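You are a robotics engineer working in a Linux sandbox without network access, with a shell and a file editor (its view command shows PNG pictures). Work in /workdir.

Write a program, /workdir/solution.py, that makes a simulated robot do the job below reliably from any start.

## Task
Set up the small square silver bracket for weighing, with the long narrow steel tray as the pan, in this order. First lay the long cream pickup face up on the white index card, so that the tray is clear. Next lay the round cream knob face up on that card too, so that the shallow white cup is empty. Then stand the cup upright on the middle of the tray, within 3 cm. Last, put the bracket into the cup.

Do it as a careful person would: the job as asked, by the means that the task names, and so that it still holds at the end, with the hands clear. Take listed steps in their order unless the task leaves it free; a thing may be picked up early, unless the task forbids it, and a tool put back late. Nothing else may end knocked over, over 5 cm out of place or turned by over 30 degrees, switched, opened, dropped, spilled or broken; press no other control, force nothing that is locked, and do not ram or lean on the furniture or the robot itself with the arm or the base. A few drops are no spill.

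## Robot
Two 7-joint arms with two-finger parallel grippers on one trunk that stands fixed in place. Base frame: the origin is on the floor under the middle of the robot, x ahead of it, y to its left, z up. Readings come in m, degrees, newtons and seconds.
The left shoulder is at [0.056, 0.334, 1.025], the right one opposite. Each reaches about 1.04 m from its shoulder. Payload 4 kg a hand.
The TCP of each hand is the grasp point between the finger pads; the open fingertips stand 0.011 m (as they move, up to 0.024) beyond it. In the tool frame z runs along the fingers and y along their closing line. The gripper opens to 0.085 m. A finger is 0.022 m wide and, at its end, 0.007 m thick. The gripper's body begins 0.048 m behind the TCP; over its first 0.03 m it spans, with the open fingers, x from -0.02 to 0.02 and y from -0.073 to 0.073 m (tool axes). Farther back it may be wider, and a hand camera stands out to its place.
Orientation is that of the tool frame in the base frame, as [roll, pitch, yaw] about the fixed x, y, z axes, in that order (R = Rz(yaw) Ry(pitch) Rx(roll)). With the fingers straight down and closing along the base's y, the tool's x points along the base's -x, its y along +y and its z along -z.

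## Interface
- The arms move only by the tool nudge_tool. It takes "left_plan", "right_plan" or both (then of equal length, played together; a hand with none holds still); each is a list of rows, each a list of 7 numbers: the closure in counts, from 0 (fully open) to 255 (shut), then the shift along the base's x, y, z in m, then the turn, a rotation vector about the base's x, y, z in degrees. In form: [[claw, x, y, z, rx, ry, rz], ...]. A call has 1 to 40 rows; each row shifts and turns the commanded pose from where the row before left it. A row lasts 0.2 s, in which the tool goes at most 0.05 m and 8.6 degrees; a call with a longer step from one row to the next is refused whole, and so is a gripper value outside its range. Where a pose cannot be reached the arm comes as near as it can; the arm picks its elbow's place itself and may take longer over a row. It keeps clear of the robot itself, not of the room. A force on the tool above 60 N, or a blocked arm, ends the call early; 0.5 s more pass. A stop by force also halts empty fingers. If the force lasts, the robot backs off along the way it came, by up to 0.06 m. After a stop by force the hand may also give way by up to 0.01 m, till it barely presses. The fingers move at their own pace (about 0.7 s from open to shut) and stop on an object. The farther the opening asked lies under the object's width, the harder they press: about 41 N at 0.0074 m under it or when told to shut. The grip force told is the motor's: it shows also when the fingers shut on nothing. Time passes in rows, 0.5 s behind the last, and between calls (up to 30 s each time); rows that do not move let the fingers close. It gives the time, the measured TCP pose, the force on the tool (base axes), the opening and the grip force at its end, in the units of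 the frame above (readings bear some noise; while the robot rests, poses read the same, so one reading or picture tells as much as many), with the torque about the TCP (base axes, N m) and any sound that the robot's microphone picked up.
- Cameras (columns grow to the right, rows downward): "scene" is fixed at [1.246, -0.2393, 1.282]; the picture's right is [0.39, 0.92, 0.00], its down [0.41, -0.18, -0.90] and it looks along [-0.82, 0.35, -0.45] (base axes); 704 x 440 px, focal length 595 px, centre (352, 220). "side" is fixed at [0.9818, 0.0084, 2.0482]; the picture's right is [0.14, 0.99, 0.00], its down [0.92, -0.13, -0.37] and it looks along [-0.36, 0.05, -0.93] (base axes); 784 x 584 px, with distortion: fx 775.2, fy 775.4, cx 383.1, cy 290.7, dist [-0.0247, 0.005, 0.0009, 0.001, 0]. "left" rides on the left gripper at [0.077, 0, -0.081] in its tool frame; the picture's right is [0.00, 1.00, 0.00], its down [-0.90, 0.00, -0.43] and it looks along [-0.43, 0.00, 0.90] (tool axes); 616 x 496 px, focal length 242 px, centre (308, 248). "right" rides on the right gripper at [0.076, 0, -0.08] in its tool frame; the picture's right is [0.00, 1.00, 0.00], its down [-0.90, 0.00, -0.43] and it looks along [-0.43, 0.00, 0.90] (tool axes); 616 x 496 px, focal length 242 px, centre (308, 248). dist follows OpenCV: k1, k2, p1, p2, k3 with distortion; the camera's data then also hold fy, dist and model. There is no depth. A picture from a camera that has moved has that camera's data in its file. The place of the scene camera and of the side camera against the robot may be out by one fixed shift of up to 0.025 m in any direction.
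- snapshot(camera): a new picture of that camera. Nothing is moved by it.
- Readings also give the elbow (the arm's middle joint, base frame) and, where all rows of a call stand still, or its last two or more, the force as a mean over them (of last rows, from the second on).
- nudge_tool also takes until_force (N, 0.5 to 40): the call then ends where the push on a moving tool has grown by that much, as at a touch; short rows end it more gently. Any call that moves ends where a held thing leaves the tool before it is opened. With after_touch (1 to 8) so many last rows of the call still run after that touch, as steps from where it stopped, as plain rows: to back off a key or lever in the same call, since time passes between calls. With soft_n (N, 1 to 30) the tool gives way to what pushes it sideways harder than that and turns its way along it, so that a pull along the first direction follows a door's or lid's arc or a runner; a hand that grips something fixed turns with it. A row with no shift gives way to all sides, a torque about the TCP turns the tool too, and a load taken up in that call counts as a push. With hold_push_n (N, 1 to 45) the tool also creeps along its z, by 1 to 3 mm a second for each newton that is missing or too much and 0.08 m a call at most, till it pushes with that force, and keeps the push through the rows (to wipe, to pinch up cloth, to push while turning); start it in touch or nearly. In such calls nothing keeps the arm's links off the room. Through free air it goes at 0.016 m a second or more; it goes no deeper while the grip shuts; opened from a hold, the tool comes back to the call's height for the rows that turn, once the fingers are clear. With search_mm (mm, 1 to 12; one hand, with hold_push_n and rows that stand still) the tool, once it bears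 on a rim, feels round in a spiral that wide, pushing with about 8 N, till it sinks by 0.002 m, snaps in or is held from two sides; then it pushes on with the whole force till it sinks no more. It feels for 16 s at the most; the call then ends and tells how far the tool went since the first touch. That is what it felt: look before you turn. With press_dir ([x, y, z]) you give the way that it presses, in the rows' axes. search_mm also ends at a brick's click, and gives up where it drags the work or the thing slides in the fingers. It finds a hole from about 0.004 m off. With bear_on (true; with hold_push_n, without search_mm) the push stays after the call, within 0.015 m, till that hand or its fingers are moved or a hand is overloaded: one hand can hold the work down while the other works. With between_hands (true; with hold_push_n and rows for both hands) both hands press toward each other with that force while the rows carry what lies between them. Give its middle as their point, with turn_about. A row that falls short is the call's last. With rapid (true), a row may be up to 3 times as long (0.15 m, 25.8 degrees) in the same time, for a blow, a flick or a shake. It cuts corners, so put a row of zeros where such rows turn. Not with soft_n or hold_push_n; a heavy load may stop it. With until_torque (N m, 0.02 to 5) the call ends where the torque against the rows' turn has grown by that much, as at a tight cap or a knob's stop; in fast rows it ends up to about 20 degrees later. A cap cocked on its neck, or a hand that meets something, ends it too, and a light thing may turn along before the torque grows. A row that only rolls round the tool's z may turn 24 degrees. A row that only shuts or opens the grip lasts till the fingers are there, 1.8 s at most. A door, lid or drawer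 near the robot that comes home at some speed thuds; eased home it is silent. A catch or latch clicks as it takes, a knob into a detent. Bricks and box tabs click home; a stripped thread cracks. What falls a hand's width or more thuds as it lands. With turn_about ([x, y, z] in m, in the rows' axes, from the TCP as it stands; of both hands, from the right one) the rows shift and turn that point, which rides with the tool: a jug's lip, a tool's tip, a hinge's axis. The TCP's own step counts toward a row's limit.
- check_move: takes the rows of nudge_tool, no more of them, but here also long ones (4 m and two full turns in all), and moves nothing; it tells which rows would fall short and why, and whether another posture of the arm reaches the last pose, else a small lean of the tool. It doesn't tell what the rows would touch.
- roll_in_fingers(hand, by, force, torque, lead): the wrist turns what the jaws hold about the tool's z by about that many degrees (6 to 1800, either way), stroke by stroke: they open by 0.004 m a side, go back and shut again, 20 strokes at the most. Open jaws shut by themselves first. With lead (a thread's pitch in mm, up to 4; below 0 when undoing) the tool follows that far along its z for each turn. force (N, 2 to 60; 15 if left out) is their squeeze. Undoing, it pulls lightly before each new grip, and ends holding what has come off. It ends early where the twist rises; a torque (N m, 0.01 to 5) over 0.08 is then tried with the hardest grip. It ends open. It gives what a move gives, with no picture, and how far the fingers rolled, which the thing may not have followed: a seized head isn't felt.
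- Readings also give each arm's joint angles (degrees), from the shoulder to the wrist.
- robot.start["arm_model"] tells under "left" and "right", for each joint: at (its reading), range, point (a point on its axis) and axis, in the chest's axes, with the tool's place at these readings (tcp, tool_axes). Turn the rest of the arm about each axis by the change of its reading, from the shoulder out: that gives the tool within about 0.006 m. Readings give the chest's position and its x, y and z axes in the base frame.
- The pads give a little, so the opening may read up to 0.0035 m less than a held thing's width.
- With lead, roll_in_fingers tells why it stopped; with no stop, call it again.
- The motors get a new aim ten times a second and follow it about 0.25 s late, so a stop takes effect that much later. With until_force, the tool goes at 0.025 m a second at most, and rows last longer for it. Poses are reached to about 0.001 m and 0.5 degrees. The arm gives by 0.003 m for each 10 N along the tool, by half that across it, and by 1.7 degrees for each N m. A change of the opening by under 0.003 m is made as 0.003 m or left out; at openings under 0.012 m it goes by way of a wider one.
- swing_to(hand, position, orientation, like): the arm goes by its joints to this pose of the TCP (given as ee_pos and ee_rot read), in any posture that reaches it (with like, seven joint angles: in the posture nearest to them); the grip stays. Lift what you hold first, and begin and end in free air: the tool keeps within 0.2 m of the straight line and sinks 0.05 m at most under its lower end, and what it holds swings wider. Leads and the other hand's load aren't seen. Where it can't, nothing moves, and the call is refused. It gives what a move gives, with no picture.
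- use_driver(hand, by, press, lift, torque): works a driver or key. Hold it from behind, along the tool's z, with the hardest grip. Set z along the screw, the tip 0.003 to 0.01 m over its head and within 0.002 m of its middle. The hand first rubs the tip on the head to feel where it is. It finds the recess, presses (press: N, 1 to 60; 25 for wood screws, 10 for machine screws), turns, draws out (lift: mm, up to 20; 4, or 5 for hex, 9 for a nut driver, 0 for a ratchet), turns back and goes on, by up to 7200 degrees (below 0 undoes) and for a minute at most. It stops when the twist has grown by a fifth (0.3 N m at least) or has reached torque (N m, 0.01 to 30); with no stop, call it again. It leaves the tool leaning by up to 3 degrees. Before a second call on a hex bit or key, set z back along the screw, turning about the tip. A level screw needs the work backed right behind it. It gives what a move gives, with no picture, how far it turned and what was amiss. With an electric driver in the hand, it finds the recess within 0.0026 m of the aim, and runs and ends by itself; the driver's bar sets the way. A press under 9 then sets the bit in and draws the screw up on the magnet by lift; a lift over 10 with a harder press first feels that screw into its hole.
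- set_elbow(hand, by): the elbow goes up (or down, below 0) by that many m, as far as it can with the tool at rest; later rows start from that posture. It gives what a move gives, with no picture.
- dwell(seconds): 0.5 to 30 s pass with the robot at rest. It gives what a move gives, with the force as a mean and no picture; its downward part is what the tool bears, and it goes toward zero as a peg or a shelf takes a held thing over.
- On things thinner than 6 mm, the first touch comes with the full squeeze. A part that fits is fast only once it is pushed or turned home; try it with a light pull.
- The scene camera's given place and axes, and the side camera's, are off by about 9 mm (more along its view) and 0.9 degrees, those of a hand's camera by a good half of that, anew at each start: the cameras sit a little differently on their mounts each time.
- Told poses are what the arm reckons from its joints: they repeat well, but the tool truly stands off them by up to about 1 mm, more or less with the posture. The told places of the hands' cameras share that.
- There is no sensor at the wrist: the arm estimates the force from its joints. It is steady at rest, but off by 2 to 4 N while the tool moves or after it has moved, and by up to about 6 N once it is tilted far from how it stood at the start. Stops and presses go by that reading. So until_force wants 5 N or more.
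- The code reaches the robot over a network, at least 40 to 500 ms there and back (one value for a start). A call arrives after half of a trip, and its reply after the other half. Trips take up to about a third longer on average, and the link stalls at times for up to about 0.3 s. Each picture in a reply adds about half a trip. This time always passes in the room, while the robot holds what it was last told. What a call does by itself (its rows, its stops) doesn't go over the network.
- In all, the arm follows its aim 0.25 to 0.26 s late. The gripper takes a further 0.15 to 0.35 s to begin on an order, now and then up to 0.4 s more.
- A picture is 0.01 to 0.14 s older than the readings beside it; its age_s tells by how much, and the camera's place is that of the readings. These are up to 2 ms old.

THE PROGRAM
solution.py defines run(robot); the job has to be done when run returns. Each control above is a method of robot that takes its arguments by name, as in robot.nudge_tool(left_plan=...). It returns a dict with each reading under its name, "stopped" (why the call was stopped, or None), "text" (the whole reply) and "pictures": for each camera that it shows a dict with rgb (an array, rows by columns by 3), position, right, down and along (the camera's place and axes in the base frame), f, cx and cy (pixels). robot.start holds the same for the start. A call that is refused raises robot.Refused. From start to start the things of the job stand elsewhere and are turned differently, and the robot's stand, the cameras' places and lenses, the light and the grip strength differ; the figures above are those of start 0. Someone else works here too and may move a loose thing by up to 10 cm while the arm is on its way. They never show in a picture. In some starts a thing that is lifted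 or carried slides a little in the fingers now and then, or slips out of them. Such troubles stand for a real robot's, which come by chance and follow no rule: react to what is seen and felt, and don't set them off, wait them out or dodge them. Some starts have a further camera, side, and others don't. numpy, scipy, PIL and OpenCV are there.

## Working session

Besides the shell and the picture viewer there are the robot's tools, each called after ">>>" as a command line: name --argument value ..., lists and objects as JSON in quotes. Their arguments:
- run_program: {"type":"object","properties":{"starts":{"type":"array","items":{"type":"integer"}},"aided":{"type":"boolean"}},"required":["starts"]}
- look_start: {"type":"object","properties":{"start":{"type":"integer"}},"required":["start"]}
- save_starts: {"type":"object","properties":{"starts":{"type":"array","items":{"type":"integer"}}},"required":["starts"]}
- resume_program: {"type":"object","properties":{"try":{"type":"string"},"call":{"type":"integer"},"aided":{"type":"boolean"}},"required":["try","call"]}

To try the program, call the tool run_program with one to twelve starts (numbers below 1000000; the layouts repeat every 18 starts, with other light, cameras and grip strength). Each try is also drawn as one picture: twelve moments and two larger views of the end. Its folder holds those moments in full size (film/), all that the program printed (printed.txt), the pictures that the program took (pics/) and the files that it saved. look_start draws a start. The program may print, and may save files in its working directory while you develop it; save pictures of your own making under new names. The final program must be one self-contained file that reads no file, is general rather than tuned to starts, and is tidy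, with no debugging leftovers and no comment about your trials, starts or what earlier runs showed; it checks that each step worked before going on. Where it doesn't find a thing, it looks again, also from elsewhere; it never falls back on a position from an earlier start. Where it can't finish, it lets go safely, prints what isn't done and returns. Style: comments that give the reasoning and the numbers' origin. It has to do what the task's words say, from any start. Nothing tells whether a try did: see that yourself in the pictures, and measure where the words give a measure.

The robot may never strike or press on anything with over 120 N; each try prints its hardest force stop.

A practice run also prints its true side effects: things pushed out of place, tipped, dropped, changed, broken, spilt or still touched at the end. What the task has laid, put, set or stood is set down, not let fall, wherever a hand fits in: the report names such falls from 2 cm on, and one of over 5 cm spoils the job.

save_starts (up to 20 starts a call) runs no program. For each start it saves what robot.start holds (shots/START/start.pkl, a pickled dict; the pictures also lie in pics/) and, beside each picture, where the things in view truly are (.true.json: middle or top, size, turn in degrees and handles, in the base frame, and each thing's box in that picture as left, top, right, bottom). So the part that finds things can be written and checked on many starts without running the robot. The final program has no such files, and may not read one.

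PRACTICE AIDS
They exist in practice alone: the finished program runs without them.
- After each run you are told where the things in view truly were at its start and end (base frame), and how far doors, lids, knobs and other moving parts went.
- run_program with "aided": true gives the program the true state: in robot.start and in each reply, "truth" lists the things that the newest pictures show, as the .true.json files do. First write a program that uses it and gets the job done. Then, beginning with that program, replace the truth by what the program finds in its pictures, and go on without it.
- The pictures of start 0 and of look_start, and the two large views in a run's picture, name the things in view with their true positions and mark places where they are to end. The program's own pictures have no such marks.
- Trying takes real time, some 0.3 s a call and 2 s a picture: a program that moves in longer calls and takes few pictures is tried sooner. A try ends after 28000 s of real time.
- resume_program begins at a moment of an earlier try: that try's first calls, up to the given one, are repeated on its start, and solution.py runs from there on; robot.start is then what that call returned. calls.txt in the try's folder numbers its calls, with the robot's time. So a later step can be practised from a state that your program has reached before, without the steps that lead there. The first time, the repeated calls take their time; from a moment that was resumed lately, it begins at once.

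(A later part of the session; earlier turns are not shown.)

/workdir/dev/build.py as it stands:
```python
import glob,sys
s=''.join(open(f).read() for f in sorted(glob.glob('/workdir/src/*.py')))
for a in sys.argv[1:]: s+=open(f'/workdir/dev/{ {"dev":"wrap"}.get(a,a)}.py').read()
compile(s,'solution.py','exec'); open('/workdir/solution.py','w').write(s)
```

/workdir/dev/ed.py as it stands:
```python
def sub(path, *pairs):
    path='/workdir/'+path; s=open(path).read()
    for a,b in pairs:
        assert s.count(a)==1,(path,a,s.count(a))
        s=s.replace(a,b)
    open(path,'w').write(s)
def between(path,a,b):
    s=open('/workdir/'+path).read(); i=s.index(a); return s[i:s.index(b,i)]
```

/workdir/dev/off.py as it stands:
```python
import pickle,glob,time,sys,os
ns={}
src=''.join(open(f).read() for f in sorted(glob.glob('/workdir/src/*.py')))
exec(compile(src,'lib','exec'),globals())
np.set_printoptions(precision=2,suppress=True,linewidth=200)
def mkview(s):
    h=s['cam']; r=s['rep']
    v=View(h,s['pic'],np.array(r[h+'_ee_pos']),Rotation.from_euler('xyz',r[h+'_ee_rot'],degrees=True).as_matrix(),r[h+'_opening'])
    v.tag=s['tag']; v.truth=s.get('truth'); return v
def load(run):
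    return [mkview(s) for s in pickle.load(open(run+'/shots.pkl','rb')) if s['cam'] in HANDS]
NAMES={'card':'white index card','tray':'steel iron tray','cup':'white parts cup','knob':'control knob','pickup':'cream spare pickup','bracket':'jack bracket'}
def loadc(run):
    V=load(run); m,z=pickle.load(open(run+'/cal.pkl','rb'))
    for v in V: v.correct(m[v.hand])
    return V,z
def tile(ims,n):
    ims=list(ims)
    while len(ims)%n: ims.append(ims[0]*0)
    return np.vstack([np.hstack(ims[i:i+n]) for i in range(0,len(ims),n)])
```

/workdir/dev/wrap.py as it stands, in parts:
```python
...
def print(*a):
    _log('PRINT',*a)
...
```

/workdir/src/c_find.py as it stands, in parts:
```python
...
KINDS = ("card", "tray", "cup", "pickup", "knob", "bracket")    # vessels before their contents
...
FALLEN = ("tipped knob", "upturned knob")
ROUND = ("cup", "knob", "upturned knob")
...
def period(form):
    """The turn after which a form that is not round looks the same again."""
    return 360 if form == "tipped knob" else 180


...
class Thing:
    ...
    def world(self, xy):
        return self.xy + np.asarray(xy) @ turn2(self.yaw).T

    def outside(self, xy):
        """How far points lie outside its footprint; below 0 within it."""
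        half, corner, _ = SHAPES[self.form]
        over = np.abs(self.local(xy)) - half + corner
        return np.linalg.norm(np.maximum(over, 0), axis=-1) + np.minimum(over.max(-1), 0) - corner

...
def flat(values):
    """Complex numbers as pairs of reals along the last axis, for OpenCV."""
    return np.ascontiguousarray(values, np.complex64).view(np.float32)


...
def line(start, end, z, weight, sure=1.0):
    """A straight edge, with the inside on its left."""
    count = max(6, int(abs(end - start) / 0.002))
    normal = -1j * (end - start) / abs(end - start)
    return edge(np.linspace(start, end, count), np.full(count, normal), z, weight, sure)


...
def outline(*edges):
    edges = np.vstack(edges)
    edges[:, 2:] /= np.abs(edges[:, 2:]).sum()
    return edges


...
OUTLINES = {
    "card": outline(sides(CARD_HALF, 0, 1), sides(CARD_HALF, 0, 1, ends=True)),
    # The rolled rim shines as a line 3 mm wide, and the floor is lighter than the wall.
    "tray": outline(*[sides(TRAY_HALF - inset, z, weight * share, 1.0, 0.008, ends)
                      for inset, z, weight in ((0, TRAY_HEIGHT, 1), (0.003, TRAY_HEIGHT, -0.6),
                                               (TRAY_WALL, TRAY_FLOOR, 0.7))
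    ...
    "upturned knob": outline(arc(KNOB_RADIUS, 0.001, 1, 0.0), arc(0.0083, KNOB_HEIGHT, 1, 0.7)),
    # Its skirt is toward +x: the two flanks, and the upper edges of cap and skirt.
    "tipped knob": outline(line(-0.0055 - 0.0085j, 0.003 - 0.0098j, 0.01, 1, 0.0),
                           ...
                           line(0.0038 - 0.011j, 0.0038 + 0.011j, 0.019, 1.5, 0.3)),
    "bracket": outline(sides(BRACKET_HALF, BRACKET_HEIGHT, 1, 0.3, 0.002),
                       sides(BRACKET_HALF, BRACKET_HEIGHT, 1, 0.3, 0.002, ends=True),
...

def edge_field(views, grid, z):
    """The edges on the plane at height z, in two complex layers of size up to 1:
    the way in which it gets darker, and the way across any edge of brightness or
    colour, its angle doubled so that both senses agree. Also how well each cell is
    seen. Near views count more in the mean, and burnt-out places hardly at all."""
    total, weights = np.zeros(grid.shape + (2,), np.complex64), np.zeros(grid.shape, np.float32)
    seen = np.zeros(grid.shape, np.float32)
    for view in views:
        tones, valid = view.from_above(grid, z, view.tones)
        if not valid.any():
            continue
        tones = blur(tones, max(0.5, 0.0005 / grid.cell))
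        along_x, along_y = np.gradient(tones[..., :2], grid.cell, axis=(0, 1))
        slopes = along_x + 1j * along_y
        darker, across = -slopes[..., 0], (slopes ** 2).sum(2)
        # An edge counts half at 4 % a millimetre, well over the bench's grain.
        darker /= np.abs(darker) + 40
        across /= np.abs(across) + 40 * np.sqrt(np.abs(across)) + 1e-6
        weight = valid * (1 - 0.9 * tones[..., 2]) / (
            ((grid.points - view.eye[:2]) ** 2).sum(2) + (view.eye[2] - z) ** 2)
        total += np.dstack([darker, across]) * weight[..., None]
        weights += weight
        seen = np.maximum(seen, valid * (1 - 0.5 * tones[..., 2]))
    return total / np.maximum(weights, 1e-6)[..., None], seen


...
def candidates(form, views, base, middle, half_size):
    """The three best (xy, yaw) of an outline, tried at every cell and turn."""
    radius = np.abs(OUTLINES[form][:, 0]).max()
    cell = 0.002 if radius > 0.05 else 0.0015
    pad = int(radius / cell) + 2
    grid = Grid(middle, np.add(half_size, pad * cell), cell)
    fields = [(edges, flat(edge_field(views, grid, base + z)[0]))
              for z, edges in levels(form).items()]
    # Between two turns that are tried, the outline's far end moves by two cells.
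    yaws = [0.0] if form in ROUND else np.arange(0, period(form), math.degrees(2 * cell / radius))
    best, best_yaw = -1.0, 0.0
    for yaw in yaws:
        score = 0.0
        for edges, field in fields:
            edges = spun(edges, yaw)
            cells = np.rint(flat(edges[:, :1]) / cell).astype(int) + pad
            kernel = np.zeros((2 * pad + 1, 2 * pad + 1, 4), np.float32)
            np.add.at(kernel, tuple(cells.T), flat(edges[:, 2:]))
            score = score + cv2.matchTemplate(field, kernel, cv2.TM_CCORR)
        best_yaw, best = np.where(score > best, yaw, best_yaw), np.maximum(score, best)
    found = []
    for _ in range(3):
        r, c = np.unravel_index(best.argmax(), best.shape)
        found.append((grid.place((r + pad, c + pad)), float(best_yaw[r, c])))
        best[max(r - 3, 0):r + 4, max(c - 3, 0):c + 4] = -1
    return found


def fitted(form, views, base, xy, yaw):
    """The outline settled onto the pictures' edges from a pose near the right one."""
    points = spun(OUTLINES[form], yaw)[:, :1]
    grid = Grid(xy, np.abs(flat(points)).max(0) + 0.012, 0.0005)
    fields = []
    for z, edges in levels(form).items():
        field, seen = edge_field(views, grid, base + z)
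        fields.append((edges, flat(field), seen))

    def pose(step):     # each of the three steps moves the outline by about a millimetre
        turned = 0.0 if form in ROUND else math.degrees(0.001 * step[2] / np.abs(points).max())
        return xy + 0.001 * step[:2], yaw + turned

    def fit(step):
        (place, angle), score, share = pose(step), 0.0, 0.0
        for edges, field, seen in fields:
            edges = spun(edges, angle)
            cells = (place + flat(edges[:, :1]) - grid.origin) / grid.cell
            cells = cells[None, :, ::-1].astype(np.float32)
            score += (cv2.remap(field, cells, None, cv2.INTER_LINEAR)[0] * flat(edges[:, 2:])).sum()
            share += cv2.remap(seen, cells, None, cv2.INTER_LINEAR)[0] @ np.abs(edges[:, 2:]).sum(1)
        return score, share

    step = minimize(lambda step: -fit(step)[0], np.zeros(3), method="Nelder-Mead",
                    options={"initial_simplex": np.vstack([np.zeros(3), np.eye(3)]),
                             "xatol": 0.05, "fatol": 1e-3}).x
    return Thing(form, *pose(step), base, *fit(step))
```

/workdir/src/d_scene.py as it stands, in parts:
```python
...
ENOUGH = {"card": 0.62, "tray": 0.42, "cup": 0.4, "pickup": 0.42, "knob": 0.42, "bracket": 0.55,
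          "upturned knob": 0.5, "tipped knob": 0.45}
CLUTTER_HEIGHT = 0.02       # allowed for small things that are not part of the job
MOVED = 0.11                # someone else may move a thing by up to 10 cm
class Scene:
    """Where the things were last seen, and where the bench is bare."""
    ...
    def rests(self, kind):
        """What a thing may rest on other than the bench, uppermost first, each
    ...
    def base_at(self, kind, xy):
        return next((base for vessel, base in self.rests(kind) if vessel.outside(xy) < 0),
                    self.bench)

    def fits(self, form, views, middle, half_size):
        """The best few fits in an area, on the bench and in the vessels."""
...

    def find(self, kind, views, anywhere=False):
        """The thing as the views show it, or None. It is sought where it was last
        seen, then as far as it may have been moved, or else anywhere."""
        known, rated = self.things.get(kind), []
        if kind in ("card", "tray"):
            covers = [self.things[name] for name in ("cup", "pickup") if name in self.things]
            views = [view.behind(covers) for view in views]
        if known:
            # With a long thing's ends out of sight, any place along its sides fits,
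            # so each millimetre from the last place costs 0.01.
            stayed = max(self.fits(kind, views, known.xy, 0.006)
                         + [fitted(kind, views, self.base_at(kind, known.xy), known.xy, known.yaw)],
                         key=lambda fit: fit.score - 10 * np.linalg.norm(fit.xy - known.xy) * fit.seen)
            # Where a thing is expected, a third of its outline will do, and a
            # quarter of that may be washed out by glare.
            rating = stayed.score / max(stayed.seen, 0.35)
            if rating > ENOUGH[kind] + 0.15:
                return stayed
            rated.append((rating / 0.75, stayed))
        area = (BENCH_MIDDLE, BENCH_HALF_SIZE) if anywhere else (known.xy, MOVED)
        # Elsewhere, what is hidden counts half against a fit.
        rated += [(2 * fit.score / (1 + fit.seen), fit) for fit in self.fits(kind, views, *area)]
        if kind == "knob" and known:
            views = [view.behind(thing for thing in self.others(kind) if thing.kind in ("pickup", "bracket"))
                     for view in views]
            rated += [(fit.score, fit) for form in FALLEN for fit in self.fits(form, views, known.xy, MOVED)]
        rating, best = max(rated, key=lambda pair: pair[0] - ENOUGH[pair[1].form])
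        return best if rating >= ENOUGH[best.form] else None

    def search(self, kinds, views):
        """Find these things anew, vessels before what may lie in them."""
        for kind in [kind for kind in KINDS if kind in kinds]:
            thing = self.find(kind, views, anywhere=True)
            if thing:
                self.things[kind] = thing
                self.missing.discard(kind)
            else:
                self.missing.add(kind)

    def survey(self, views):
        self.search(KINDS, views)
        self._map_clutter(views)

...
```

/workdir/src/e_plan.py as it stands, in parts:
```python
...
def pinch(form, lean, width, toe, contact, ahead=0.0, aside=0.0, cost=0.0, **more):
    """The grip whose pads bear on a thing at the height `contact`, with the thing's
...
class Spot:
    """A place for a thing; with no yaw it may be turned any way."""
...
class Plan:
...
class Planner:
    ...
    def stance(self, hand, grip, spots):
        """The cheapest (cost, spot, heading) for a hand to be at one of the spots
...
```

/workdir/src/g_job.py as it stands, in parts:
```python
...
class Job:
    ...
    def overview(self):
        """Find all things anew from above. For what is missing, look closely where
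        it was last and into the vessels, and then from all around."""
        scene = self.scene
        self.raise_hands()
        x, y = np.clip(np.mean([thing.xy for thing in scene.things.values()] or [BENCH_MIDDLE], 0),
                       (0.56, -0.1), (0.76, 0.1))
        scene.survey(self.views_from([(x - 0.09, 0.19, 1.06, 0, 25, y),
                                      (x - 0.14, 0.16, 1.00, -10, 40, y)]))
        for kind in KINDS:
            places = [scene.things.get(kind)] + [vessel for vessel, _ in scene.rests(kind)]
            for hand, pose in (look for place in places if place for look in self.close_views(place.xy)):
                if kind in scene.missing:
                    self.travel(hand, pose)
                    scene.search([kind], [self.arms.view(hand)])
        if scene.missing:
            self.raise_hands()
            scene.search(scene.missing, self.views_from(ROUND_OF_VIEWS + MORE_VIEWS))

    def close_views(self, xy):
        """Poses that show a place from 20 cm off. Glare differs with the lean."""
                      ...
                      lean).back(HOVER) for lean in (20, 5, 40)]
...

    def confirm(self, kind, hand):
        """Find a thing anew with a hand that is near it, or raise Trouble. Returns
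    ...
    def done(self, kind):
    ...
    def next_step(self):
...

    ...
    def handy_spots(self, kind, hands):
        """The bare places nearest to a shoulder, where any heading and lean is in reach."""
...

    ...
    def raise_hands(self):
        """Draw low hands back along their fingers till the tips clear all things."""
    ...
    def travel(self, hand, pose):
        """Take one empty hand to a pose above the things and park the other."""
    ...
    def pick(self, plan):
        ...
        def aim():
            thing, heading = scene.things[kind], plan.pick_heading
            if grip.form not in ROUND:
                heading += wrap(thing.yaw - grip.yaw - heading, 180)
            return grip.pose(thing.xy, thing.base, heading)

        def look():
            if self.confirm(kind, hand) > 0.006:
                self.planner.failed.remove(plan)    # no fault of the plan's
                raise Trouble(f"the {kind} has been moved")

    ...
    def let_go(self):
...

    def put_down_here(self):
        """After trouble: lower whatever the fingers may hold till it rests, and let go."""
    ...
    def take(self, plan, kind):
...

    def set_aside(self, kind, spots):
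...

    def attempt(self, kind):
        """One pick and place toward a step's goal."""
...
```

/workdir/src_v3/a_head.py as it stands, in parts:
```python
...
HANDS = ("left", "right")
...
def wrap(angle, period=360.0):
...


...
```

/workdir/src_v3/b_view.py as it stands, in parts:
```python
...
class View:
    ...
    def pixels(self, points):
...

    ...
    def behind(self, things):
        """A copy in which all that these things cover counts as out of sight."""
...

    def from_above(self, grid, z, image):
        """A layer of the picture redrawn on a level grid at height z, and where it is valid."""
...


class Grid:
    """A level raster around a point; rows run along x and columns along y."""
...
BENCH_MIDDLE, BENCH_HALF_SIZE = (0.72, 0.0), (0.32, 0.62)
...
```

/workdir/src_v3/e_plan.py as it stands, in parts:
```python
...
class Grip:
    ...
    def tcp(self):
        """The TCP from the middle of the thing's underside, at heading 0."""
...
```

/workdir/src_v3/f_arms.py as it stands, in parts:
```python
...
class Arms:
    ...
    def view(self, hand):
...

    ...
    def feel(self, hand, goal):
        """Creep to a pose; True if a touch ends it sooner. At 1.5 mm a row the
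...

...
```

View /workdir/pics/show.png

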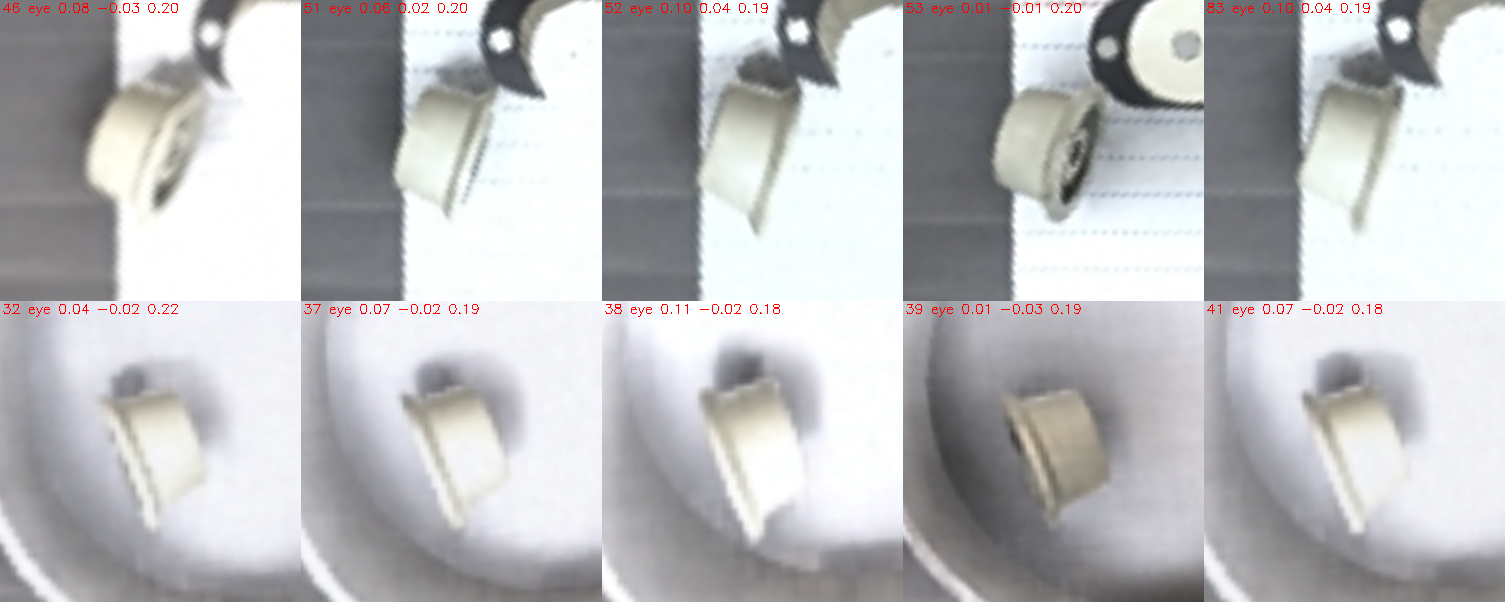

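```bash
cd /workdir; cat > dev/t_kv3.py <<'E'
exec(open('/workdir/dev/off.py').read())
ims=[]
for r,ids in (('027_start3001',(46,51,52,53,83)),('027_start3005',(32,37,38,39,41)),('027_start3003',(63,64,65,66,68))):
    V,z=loadc('/workdir/runs/'+r)
    for i in ids:
        v=V[i]; T=v.truth['control knob']; g=Grid(T['centre'][:2],0.075,0.075/150); im,_=v.from_above(g,T['centre'][2],v.tones)
        t=im[...,1]; t=t-np.median(t)
        im=np.clip(128+t*400,0,255).astype(np.uint8)[:301,:301][::-1,::-1].copy(); ims.append(im)
cv2.imwrite('/workdir/pics/show.png',tile(ims,5))
E
python3 dev/t_kv3.py
```

```text
(no output)
```

View /workdir/pics/show.png

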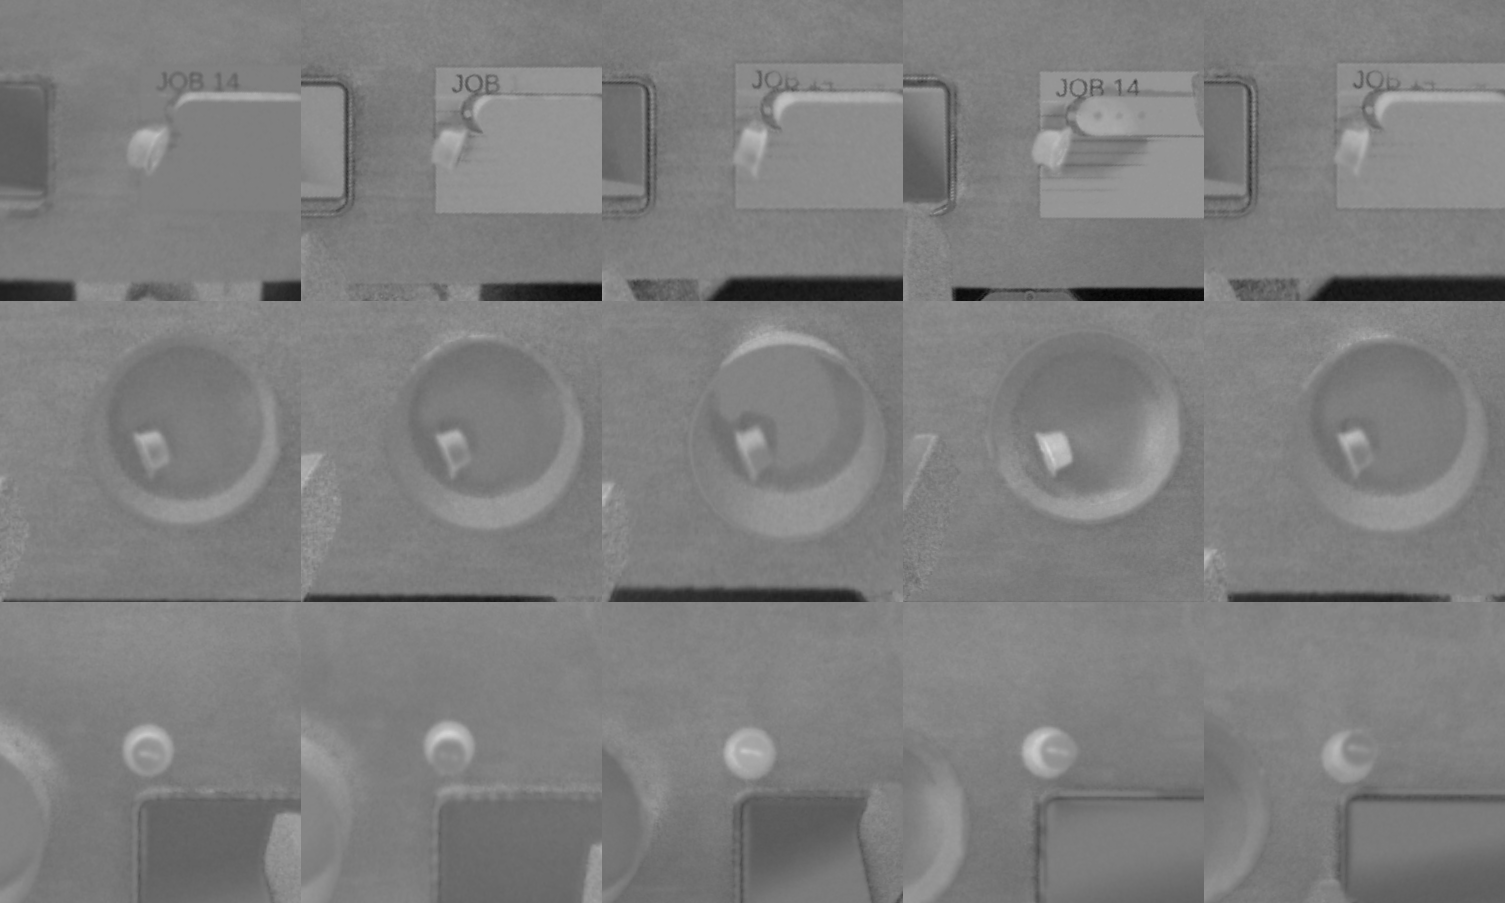

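```bash
cd /workdir; cat dev/ed.py; cp -r src src_v4wip; python3 - <<'E'
exec(open('dev/ed.py').read())
sub('src/c_find.py',
('''def edge_field(views, grid, z):
    """The edges on the plane at height z, in two complex layers of size up to 1:
    the way in which it gets darker, and the way across any edge of brightness or
    colour, its angle doubled so that both senses agree. Also how well each cell is
    seen. Near views count more in the mean, and burnt-out places hardly at all."""
''','''def edge_field(form, views, grid, z):
    """The edges on the plane at height z, in two complex layers of size up to 1:
    the way in which it gets darker, and the way across any edge of brightness or
    colour, its angle doubled so that both senses agree. Also how well each cell is
    seen. Near views count more in the mean, and burnt-out places hardly at all."""
    # A knob on its side shows no dark marks, so there the cream tint stands in for brightness.
    brightness = (0, TINT_GAIN) if form == "tipped knob" else (1, 0)
'''),
('darker, across = -slopes[..., 0], (slopes ** 2).sum(2)','darker, across = -slopes @ np.float32(brightness), (slopes ** 2).sum(2)'),
('flat(edge_field(views, grid, base + z)[0])','flat(edge_field(form, views, grid, base + z)[0])'),
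('field, seen = edge_field(views, grid, base + z)','field, seen = edge_field(form, views, grid, base + z)'),
('def edge_field(','TINT_GAIN = 2\ndef edge_field('))
E
cat > dev/t_fallen2.py <<'E'
exec(open('/workdir/dev/off.py').read())
def truth_things(v,z):
    out={}
    for k,n in NAMES.items():
        T=v.truth.get(n)
        if T: out[k]=Thing(k,np.array(T['centre'][:2]),T['yaw'],z+(T['foot_top_z'][0]-0.8 if T['tilt']<30 else 0))
    return out
def tpl(s,low,up,fl=1,cap=1,caplow=0):
    E=[line(-0.0055 - 0.0085j, 0.003 - 0.0098j, 0.01, fl, s),line(0.003 + 0.0098j, -0.0055 + 0.0085j, 0.01, fl, s),
       line(-0.0073 + 0.006j, -0.0073 - 0.006j, 0.015, cap, s), line(0.0038 - 0.011j, 0.0038 + 0.011j, 0.019, up, s)]
    if low: E.append(line(0.008 - 0.008j, 0.008 + 0.008j, 0.002, low, s))
    if caplow: E.append(line(-0.0042 + 0.006j, -0.0042 - 0.006j, 0.002, caplow, s))
    return outline(*E)
def hoop(x,r,sign,w,s,angles):
    E=[]
    for a,b in angles:
        m=math.radians((a+b)/2); px=x*0.97-r*math.cos(m)*0.242; z=round(0.010+x*0.242+r*0.97*math.cos(m),4)
        for side in (1,-1):
            p,q=sorted([side*r*math.sin(math.radians(a)),side*r*math.sin(math.radians(b))])[::sign]
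            E.append(line(px+1j*p,px+1j*q,z,w/2/len(angles),s))
    return E
def tpl2(s,low,up,fl=1,cap=1):
    return outline(line(-0.0055 - 0.0085j, 0.003 - 0.0098j, 0.01, fl, s),line(0.003 + 0.0098j, -0.0055 + 0.0085j, 0.01, fl, s),
      *hoop(0.006,0.012,1,up,s,[(0,35),(35,70)]),*(hoop(0.006,0.012,1,low,s,[(145,180),(110,145)]) if low else []),*hoop(-0.006,0.0083,-1,cap,s,[(0,55)]))
VAR={'a':(2,tpl(1,0,1.5)),'b':(2,tpl(.6,0,1.5)),'c':(2,tpl(.6,.7,1.3)),'d':(2,tpl2(.6,.7,1.3)),'e':(2,tpl2(1,.7,1.3)),'f':(3,tpl2(.7,0,1.5))}
if os.environ.get('V'): VAR=eval(os.environ['V'])
for r in sys.argv[1:]:
    V,z=loadc('/workdir/runs/'+r); seen=set()
    for i,v in enumerate(V):
        T=v.truth.get('control knob')
        if not T or not 30<T['tilt']<120: continue
        p=np.array(T['centre']); uv=v.pixels(p); d=v.eye-p; D=np.linalg.norm(d); a=math.degrees(math.acos(d[2]/D))
        key=(round(D,2),round(a/2),*np.round(p,2))
        if D>0.27 or a>45 or key in seen or not(20<uv[0]<596 and 20<uv[1]<476) or not v.open_sight[int(uv[1]),int(uv[0])]: continue
        seen.add(key)
        sc=Scene(); sc.bench=z; sc.things=truth_things(v,z)
        w=[v.behind([sc.things[k] for k in('pickup','bracket') if k in sc.things])]
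        s=f"{r[-4:]} #{i} a{a:2.0f}"; form='tipped knob'
        for n,(TINT_GAIN,OUTLINES[form]) in VAR.items():
            F=sc.fits(form,w,p[:2],0.07)+sc.fits(form,w,p[:2],0.004)
            near=max([f for f in F if np.linalg.norm(f.xy-p[:2])<0.007],key=lambda f:f.score,default=None)
            far=max([f for f in F if np.linalg.norm(f.xy-p[:2])>=0.007],key=lambda f:f.score,default=None)
            s+=f" |{n} {near.score*100 if near else 0:2.0f}/{far.score*100 if far else 0:2.0f}"+(f" y{wrap(near.yaw):4.0f} e{np.linalg.norm(near.xy-p[:2])*1000:.0f}" if near else '')
        print(s)
E
python3 dev/t_fallen2.py 027_start3001 027_start3005
```

```text
def sub(path, *pairs):
    path='/workdir/'+path; s=open(path).read()
    for a,b in pairs:
        assert s.count(a)==1,(path,a,s.count(a))
        s=s.replace(a,b)
    open(path,'w').write(s)
def between(path,a,b):
    s=open('/workdir/'+path).read(); i=s.index(a); return s[i:s.index(b,i)]
3001 #46 a23 |a 43/31 y-107 e3 |b 43/26 y-112 e3 |c 40/27 y-110 e3 |d 40/24 y-111 e2 |e 40/27 y-105 e2 |f 44/29 y-111 e2
3001 #51 a18 |a 48/41 y-106 e2 |b 48/44 y-109 e2 |c 46/37 y-111 e2 |d 44/34 y-106 e2 |e 45/35 y-107 e2 |f 52/46 y-106 e2
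3001 #52 a30 |a 45/39 y-109 e2 |b 44/41 y-106 e2 |c 38/43 y-103 e2 |d 38/40 y-100 e2 |e 38/37 y-104 e2 |f 47/46 y-101 e2
3001 #53 a 3 |a 48/47 y-102 e2 |b 49/47 y-104 e2 |c 51/43 y-107 e2 |d 49/44 y-106 e1 |e 48/36 y-107 e2 |f 54/51 y-106 e1
3001 #83 a30 |a 44/41 y-107 e3 |b 42/42 y-105 e3 |c 36/45 y-101 e2 |d 36/39 y-102 e2 |e 37/37 y-102 e2 |f 45/46 y-105 e3
3001 #84 a 3 |a 49/48 y-104 e3 |b 48/47 y-110 e2 |c 50/48 y-108 e2 |d 48/47 y-110 e2 |e 50/36 y-105 e2 |f 52/51 y-106 e2
3005 #32 a13 |a 55/33 y 110 e1 |b 53/29 y 110 e1 |c 52/26 y 110 e1 |d 52/27 y 111 e1 |e 55/32 y 111 e1 |f 60/32 y 111 e1
3005 #37 a20 |a 55/33 y 111 e2 |b 52/30 y 114 e2 |c 53/27 y 113 e1 |d 52/27 y 113 e1 |e 56/29 y 111 e2 |f 58/35 y 113 e2
3005 #38 a31 |a 44/36 y 111 e2 |b 42/34 y 109 e1 |c 43/38 y 110 e1 |d 42/37 y 113 e1 |e 43/40 y 113 e1 |f 47/39 y 111 e1
3005 #39 a 8 |a 67/37 y 112 e0 |b 67/31 y 112 e1 |c 67/32 y 112 e1 |d 67/31 y 112 e1 |e 67/37 y 111 e1 |f 73/35 y 111 e1
3005 #40 a11 |a 65/ 0 y 111 e1 |b 63/30 y 112 e1 |c 63/29 y 112 e1 |d 63/29 y 113 e1 |e 65/30 y 111 e1 |f 69/ 0 y 112 e1
3005 #41 a23 |a 53/33 y 113 e2 |b 48/28 y 114 e2 |c 50/30 y 114 e2 |d 49/30 y 115 e2 |e 53/33 y 114 e2 |f 55/33 y 114 e2
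3005 #42 a11 |a 45/29 y 109 e0 |b 46/27 y 107 e1 |c 50/26 y 108 e1 |d 49/23 y 109 e1 |e 46/25 y 108 e1 |f 50/26 y 109 e1
3005 #69 a31 |a 43/39 y 114 e2 |b 43/37 y 108 e1 |c 43/38 y 111 e1 |d 43/38 y 111 e1 |e 42/41 y 111 e2 |f 47/41 y 113 e2
```

```bash
cd /workdir; python3 - <<'E'
exec(open('dev/ed.py').read())
old=between('src/d_scene.py','    def find(self','    def survey(')
new='''    def find(self, kind, views, anywhere=False):
        """The thing as the views show it, or None. It is sought where it was last
        seen, then as far as it may have been moved, or else anywhere."""
        known, rated = self.things.get(kind), []
        covers = [self.things[name] for name in COVERS.get(kind, ()) if name in self.things]
        views = [view.behind(covers) for view in views]
        if known:
            near = self.fits(known.form, views, known.xy, 0.006)
            near.append(fitted(known.form, views, self.base_at(kind, known.xy), known.xy, known.yaw))
            # With a long thing's ends out of sight, any place along its sides fits,
            # so each millimetre from the last place costs 0.01.
            stayed = max(near, key=lambda fit: fit.score
                         - 10 * np.linalg.norm(fit.xy - known.xy) * fit.seen)
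            # Where a thing is expected, a third of its outline will do, and a
            # quarter of that may be washed out by glare.
            rating = stayed.score / max(stayed.seen, 0.35)
            if rating > ENOUGH[known.form] + 0.15:
                return stayed
            rated.append((rating / 0.75, stayed))
        area = (BENCH_MIDDLE, BENCH_HALF_SIZE) if anywhere else (known.xy, MOVED)
        # A fallen knob is too plain to be told from all else on the bench.
        forms = (kind, *FALLEN) if kind == "knob" and not anywhere else (kind,)
        # Elsewhere, what is hidden counts half against a fit.
        rated += [(2 * fit.score / (1 + fit.seen), fit)
                  for form in forms for fit in self.fits(form, views, *area)]
        rating, best = max(rated, key=lambda pair: pair[0] - ENOUGH[pair[1].form])
        return best if rating >= ENOUGH[best.form] else None

    def search(self, kinds, views, anywhere=True):
        """Find these things anew, vessels before what may lie in them."""
        for kind in [kind for kind in KINDS if kind in kinds]:
            thing = self.find(kind, views, anywhere)
            if thing:
                self.things[kind] = thing
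                self.missing.discard(kind)
            else:
                self.missing.add(kind)

'''
sub('src/d_scene.py',(old,new),
('CLUTTER_HEIGHT = 0.02 ','''# What may lie on a thing or beside it and be taken for a part of it.
COVERS = {"card": ("cup", "pickup"), "tray": ("cup", "pickup"), "knob": ("pickup",)}
CLUTTER_HEIGHT = 0.02 '''))
old=between('src/c_find.py','    # Its skirt is toward +x','    "bracket": outline')
new='''    # Its skirt is toward +x: the two flanks, the cap's top, and the skirt's top and foot.
    "tipped knob": outline(line(-0.0055 - 0.0085j, 0.003 - 0.0098j, 0.01, 1),
                           line(0.003 + 0.0098j, -0.0055 + 0.0085j, 0.01, 1),
                           line(-0.0073 + 0.006j, -0.0073 - 0.006j, 0.015, 1),
                           line(0.0038 - 0.011j, 0.0038 + 0.011j, 0.019, 1.3),
                           line(0.008 - 0.008j, 0.008 + 0.008j, 0.002, 0.7)),
'''
sub('src/c_find.py',(old,new),('TINT_GAIN = 2\n',''),('(0, TINT_GAIN)','(0, 3)'))
old=between('src/g_job.py','        for kind in KINDS:\n            places','        if scene.missing:\n            self.raise_hands()')
new='''        for kind in KINDS:
            known, views = scene.things.get(kind), []
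            places = [known] * bool(known) + [vessel for vessel, _ in scene.rests(kind)]
            for hand, pose in (look for place in places for look in self.close_views(place.xy)):
                if kind in scene.missing:
                    self.travel(hand, pose)
                    views.append(self.arms.view(hand))
                    scene.search([kind], views[-1:])
            if known and kind in scene.missing:
                scene.search([kind], views, anywhere=False)
'''
sub('src/g_job.py',(old,new),
("heading += wrap(thing.yaw - grip.yaw - heading, 180)","heading += wrap(thing.yaw - grip.yaw - heading, period(grip.form))"),
("            if self.confirm(kind, hand) > 0.006:\n","            if self.confirm(kind, hand) > 0.006 or scene.things[kind].form != grip.form:\n"))
E
cat > dev/t_fallen3.py <<'E'
exec(open('/workdir/dev/off.py').read())
def truth_things(v,z):
    out={}
    for k,n in NAMES.items():
        T=v.truth.get(n)
        if T: out[k]=Thing(k,np.array(T['centre'][:2]),T['yaw'],z+(T['foot_top_z'][0]-0.8 if T['tilt']<30 else 0))
    return out
for r,sets in (('027_start3001',[range(51,60),range(51,54),[46],[51],[52],[53],range(47,51)]),('027_start3005',[range(37,46),range(37,40),[32],[38],range(33,37)]),('027_start3003',[range(63,72),[63],[68]])):
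    V,z=loadc('/workdir/runs/'+r)
    for ids in sets:
        v=V[ids[-1]]; sc=Scene(); sc.bench=z; sc.things=truth_things(v,z); p=sc.things['knob'].xy
        w=[V[i].behind([sc.things['pickup']]) for i in ids]; s=f'{r[-4:]} {ids}'
        for form in ('knob',)+FALLEN:
            F=sc.fits(form,w,p+0.02,MOVED); R=lambda f:2*f.score/(1+f.seen)
            near=max([f for f in F if np.linalg.norm(f.xy-p)<0.007],key=R,default=None)
            far=max([f for f in F if np.linalg.norm(f.xy-p)>=0.007],key=R,default=None)
            s+=f" | {form[:3]} {R(near) if near else 0:.2f}"+(f" y{wrap(near.yaw):4.0f} e{np.linalg.norm(near.xy-p)*1000:.1f}" if near and form=='tipped knob' else '')+f" far {R(far) if far else 0:.2f} {np.round((far.xy-p)*1000) if far and form=='tipped knob' else ''}"
        print(s)
E
python3 dev/t_fallen3.py
```

```text
3001 range(51, 60) | kno 0.00 far 0.16  | tip 0.48 y-111 e2.0 far 0.31 [104. -38.] | upt 0.00 far 0.24 
3001 range(51, 54) | kno 0.00 far 0.16  | tip 0.54 y-110 e1.9 far 0.37 [104. -38.] | upt 0.00 far 0.28 
3001 [46] | kno 0.00 far 0.30  | tip 0.51 y-106 e2.7 far 0.48 [104. -36.] | upt 0.31 far 0.31 
3001 [51] | kno 0.00 far 0.32  | tip 0.58 y-107 e2.3 far 0.50 [-77.  -8.] | upt 0.00 far 0.36 
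3001 [52] | kno 0.00 far 0.24  | tip 0.49 y-105 e1.3 far 0.49 [-17.  62.] | upt 0.00 far 0.30 
3001 [53] | kno 0.00 far 0.29  | tip 0.57 y-110 e1.9 far 0.52 [26. 62.] | upt 0.00 far 0.36 
3001 range(47, 51) | kno 0.00 far 0.16  | tip 0.30 y 171 e2.5 far 0.36 [104. -35.] | upt 0.00 far 0.24 
3005 range(37, 46) | kno 0.00 far 0.17  | tip 0.60 y 111 e1.0 far 0.29 [9. 2.] | upt 0.30 far 0.20 
3005 range(37, 40) | kno 0.00 far 0.19  | tip 0.65 y 112 e1.0 far 0.35 [-82. -79.] | upt 0.35 far 0.23 
3005 [32] | kno 0.00 far 0.26  | tip 0.64 y 110 e0.9 far 0.42 [9. 3.] | upt 0.30 far 0.27 
3005 [38] | kno 0.00 far 0.29  | tip 0.54 y 113 e1.2 far 0.47 [57. -7.] | upt 0.35 far 0.23 
3005 range(33, 37) | kno 0.00 far 0.17  | tip 0.48 y 110 e1.4 far 0.28 [-83. 104.] | upt 0.32 far 0.17 
3003 range(63, 72) | kno 0.00 far 0.16  | tip 0.26 y-124 e6.6 far 0.21 [-73.  81.] | upt 0.75 far 0.23 
3003 [63] | kno 0.00 far 0.22  | tip 0.45 y 162 e4.4 far 0.41 [11. 83.] | upt 0.79 far 0.32 
3003 [68] | kno 0.00 far 0.36  | tip 0.00 far 0.41 [-33.  -4.] | upt 0.75 far 0.29 
```

```bash
cd /workdir; python3 - <<'E'
exec(open('dev/ed.py').read())
sub('src/d_scene.py',
('def find(self, kind, views, anywhere=False):','def find(self, kind, views, anywhere=False, fallen=False):'),
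('''        # A fallen knob is too plain to be told from all else on the bench.
        forms = (kind, *FALLEN) if kind == "knob" and not anywhere else (kind,)
''',''),
('''        rated += [(2 * fit.score / (1 + fit.seen), fit)
                  for form in forms for fit in self.fits(form, views, *area)]
''','''        rated += [(2 * fit.score / (1 + fit.seen), fit)
                  for form in (FALLEN if fallen else [kind]) for fit in self.fits(form, views, *area)]
'''),
('def search(self, kinds, views, anywhere=True):','def search(self, kinds, views, fallen=False):'),
('thing = self.find(kind, views, anywhere)','thing = self.find(kind, views, anywhere=not fallen, fallen=fallen)'),
('"tipped knob": 0.45','"tipped knob": 0.42'))
sub('src/g_job.py',('''            if known and kind in scene.missing:
                scene.search([kind], views, anywhere=False)
''','''            # A fallen knob is so plain that only several close views tell it from other corners.
            if kind == "knob" and known and kind in scene.missing:
                scene.search([kind], views, fallen=True)
'''))
E
python3 dev/build.py dev; sed -n 136,142p runs/027_start3001/calls.txt; sed -n 163,170p runs/027_start3003/calls.txt; sed -n 98,104p runs/027_start3005/calls.txt
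```

```text
136 318.6 s snapshot
137 322.2 s nudge_tool
138 322.4 s snapshot
139 322.7 s snapshot
140 325.1 s nudge_tool
141 325.3 s snapshot
142 325.6 s snapshot
163 400.5 s nudge_tool
164 402.1 s nudge_tool
165 404.2 s nudge_tool
166 406.3 s nudge_tool
167 409.7 s nudge_tool
168 409.8 s snapshot
169 410.1 s snapshot
170 412.4 s nudge_tool
98 254.0 s snapshot
99 257.8 s nudge_tool
100 258.2 s snapshot
101 258.8 s snapshot
102 260.7 s nudge_tool
103 261.1 s snapshot
104 261.6 s snapshot
```

```bash
cd /workdir; cat > dev/x_tip.py <<'E'

# dev only: lay the knob on its side / skirt at several places, then let the job's logic right it
_rng=np.random.default_rng()
def _until(self,cond,look_first=True):
    for _ in range(7):
        try:
            if look_first: self.overview()
            look_first=False
            if cond(): return True
            self.attempt(self.next_step())
        except self.mishaps as m:
            print(f'Looking again: {m}'); self.put_down_here(); look_first=True
    return cond()
def _flip(self,grip,spots):
    t=self.scene.things['knob']; best=None
    here=[Spot(t.xy,t.base,None if t.form in ROUND else t.yaw)]
    for h in HANDS:
        a,_,h0=self.planner.stance(h,grip,here); b,sp,h1=self.planner.stance(h,grip.landed,spots)
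        if a+b<9 and (best is None or a+b<best.cost): best=Plan(h,grip,h0,sp,h1,a+b)
    if best is None: return False
    self.take(best,'knob'); h,g=self.held; p=self.arms.pose(h)
    self.arms.feel(h,p.up(best.spot.base+g.tcp[2]-p.tcp[2])); self.let_go()
    self.scene.things['knob']=replace(self.scene.things['knob'],base=best.spot.base)
    return True
def _work(self):
    S=self.scene; T=S.things
    up=lambda:'knob' not in S.missing and T['knob'].form=='knob'
    _until(self,lambda:self.done('pickup'),False)
    self.set_aside('knob',self.handy_spots('knob',HANDS))
    for where in _WHERE:
        def some():
            if where in('bench','over'): c=self.handy_spots('knob',HANDS); c=c[:12] if where=='over' else c; xy=c[_rng.integers(len(c))].xy
            else: xy=T[where].world(_rng.uniform(-1,1,2)*{'card':(.05,.03),'tray':(.13,.008),'cup':(.012,.012)}[where])
            return Spot(xy,S.base_at('knob',xy)+{'cup':0.022,'tray':0.006}.get(where,0),_rng.uniform(0,360),_rng.uniform(0,.1))
        try:
            g=pinch('knob',-10,0.024,0.003,0.011,flip=68)
            spots=[s for s in (some() for _ in range(30)) if T['pickup'].outside(s.xy)>0.02]
            if not _flip(self,g,[replace(s,cost=_rng.uniform(0,2)) for s in spots]): print('NO TIP',where); continue
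            if where=='over':
                self.view_=self.arms.view('left'); T['knob']=replace(T['knob'],form='tipped knob'); self.overview()
                for g in (pinch('tipped knob',0,0.024,0.003,0.011,yaw=180,flip=60),pinch('tipped knob',55,0.024,0.003,0.011,yaw=0,flip=-65)):
                    if T['knob'].form=='tipped knob' and _flip(self,g,self.handy_spots('knob',HANDS)): break
        except self.mishaps as m:
            print('TIP TROUBLE',m); self.put_down_here()
        T['knob']=Thing('knob',T['knob'].xy+_rng.uniform(-.03,.03,2),0,S.bench)
        self.overview(); t=_S['truth']['control knob']; print('TIPPED',where,t['centre'],t['tilt'],'found',_ts(T['knob']),S.missing)
        ok=_until(self,up,False); t=_S['truth']['control knob']; print('RESULT',where,ok,t['centre'],t['tilt'])
        if not ok: return
_WHERE=['bench','card','over','tray','cup']
Job.work=_work
E
python3 dev/build.py dev x_tip
```

```text
(no output)
```

>>> run_program --starts '[4000,4002]' --aided true

```text
start 4000: the program ran to its end; ended at 664 s after 438 calls; force stops 0; side effects: knob tipped; picture: runs/029_start4000/film.png
truly, at the start (base frame, m): cream spare pickup middle [0.605, 0.067, 0.811], turned 117.0 degrees; white index card middle [0.605, -0.19, 0.8], turned -90.0 degrees; control knob middle [0.625, 0.33, 0.81], turned -90.0 degrees; white parts cup middle [0.625, 0.33, 0.815], turned -90.0 degrees; steel iron tray top [0.605, 0.08, 0.804], turned -90.0 degrees; jack bracket middle [0.65, -0.29, 0.802], turned -114.0 degrees; steel iron tray middle [0.605, 0.08, 0.806], turned -90.0 degrees; nine volt battery middle [0.705, -0.172, 0.808], turned -90.0 degrees
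truly, at the end (base frame, m): cream spare pickup middle [0.619, -0.181, 0.808], turned 90.0 degrees; white index card middle [0.605, -0.19, 0.8], turned -90.0 degrees; control knob middle [0.639, 0.491, 0.81], turned -127.0 degrees; white parts cup middle [0.625, 0.33, 0.815], turned -90.0 degrees; steel iron tray top [0.605, 0.08, 0.804], turned -90.0 degrees; jack bracket middle [0.65, -0.29, 0.802], turned -114.0 degrees; nine volt battery middle [0.705, -0.172, 0.808], turned -90.0 degrees
truly, parts that move: third tuning peg turns from 0 (shut) to 360 (open) degrees: 0 at the start, 0 to 0 on the way, 0 at the end; second tuning peg turns from 0 (shut) to 360 (open) degrees: 0 at the start, 0 to 0 on the way, 0 at the end; first tuning peg turns from 0 (shut) to 360 (open) degrees: 0 at the start, 0 to 0 on the way, 0 at the end; third string post turns from 0 (shut) to 360 (open) degrees: 0 at the start, 0 to 0 on the way, 0 at the end; second string post turns from 0 (shut) to 360 (open) degrees: 0 at the start, 0 to 0 on the way, 0 at the end; ink pad lid turns from 0 (shut) to 115 (open) degrees: -0 at the start, -0 to -0 on the way, -0 at the end; first string post turns from 0 (shut) to 360 (open) degrees: 0 at the start, 0 to 0 on the way, 0 at the end; fourth string post turns from 0 (shut) to 360 (open) degrees: -0 at the start, -0 to -0 on the way, -0 at the end

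start 4002: the program ran to its end; ended at 359 s after 162 calls; force stops 0; side effects: none; picture: runs/029_start4002/film.png
truly, at the start (base frame, m): cream spare pickup middle [0.649, 0.132, 0.811], turned 87.0 degrees; white index card middle [0.655, -0.24, 0.8], turned -90.0 degrees; control knob middle [0.675, 0.28, 0.81], turned -90.0 degrees; white parts cup middle [0.675, 0.28, 0.815], turned -90.0 degrees; steel iron tray top [0.655, 0.03, 0.804], turned -90.0 degrees; jack bracket middle [0.723, -0.275, 0.802], turned 116.0 degrees; steel iron tray middle [0.655, 0.03, 0.806], turned -90.0 degrees
truly, at the end (base frame, m): cream spare pickup middle [0.668, -0.233, 0.808], turned 90.0 degrees; white index card middle [0.655, -0.24, 0.8], turned -90.0 degrees; control knob middle [0.645, -0.078, 0.81], turned -111.0 degrees; white parts cup middle [0.675, 0.28, 0.815], turned -90.0 degrees; steel iron tray top [0.654, 0.03, 0.804], turned -90.0 degrees; jack bracket middle [0.723, -0.275, 0.802], turned 116.0 degrees; nine volt battery middle [0.755, -0.222, 0.808], turned -90.0 degrees
truly, parts that move: third tuning peg turns from 0 (shut) to 360 (open) degrees: 0 at the start, 0 to 0 on the way, 0 at the end; second tuning peg turns from 0 (shut) to 360 (open) degrees: 0 at the start, 0 to 0 on the way, 0 at the end; third string post turns from 0 (shut) to 360 (open) degrees: 0 at the start, 0 to 0 on the way, 0 at the end; second string post turns from 0 (shut) to 360 (open) degrees: 0 at the start, 0 to 0 on the way, 0 at the end; first tuning peg turns from 0 (shut) to 360 (open) degrees: 0 at the start, 0 to 0 on the way, 0 at the end; first string post turns from 0 (shut) to 360 (open) degrees: 0 at the start, 0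 to 0 on the way, 0 at the end; fourth string post turns from 0 (shut) to 360 (open) degrees: -0 at the start, -0 to -0 on the way, -0 at the end; fifth string post turns from 0 (shut) to 360 (open) degrees: -0 at the start, -0 to -0 on the way, -0 at the end
```

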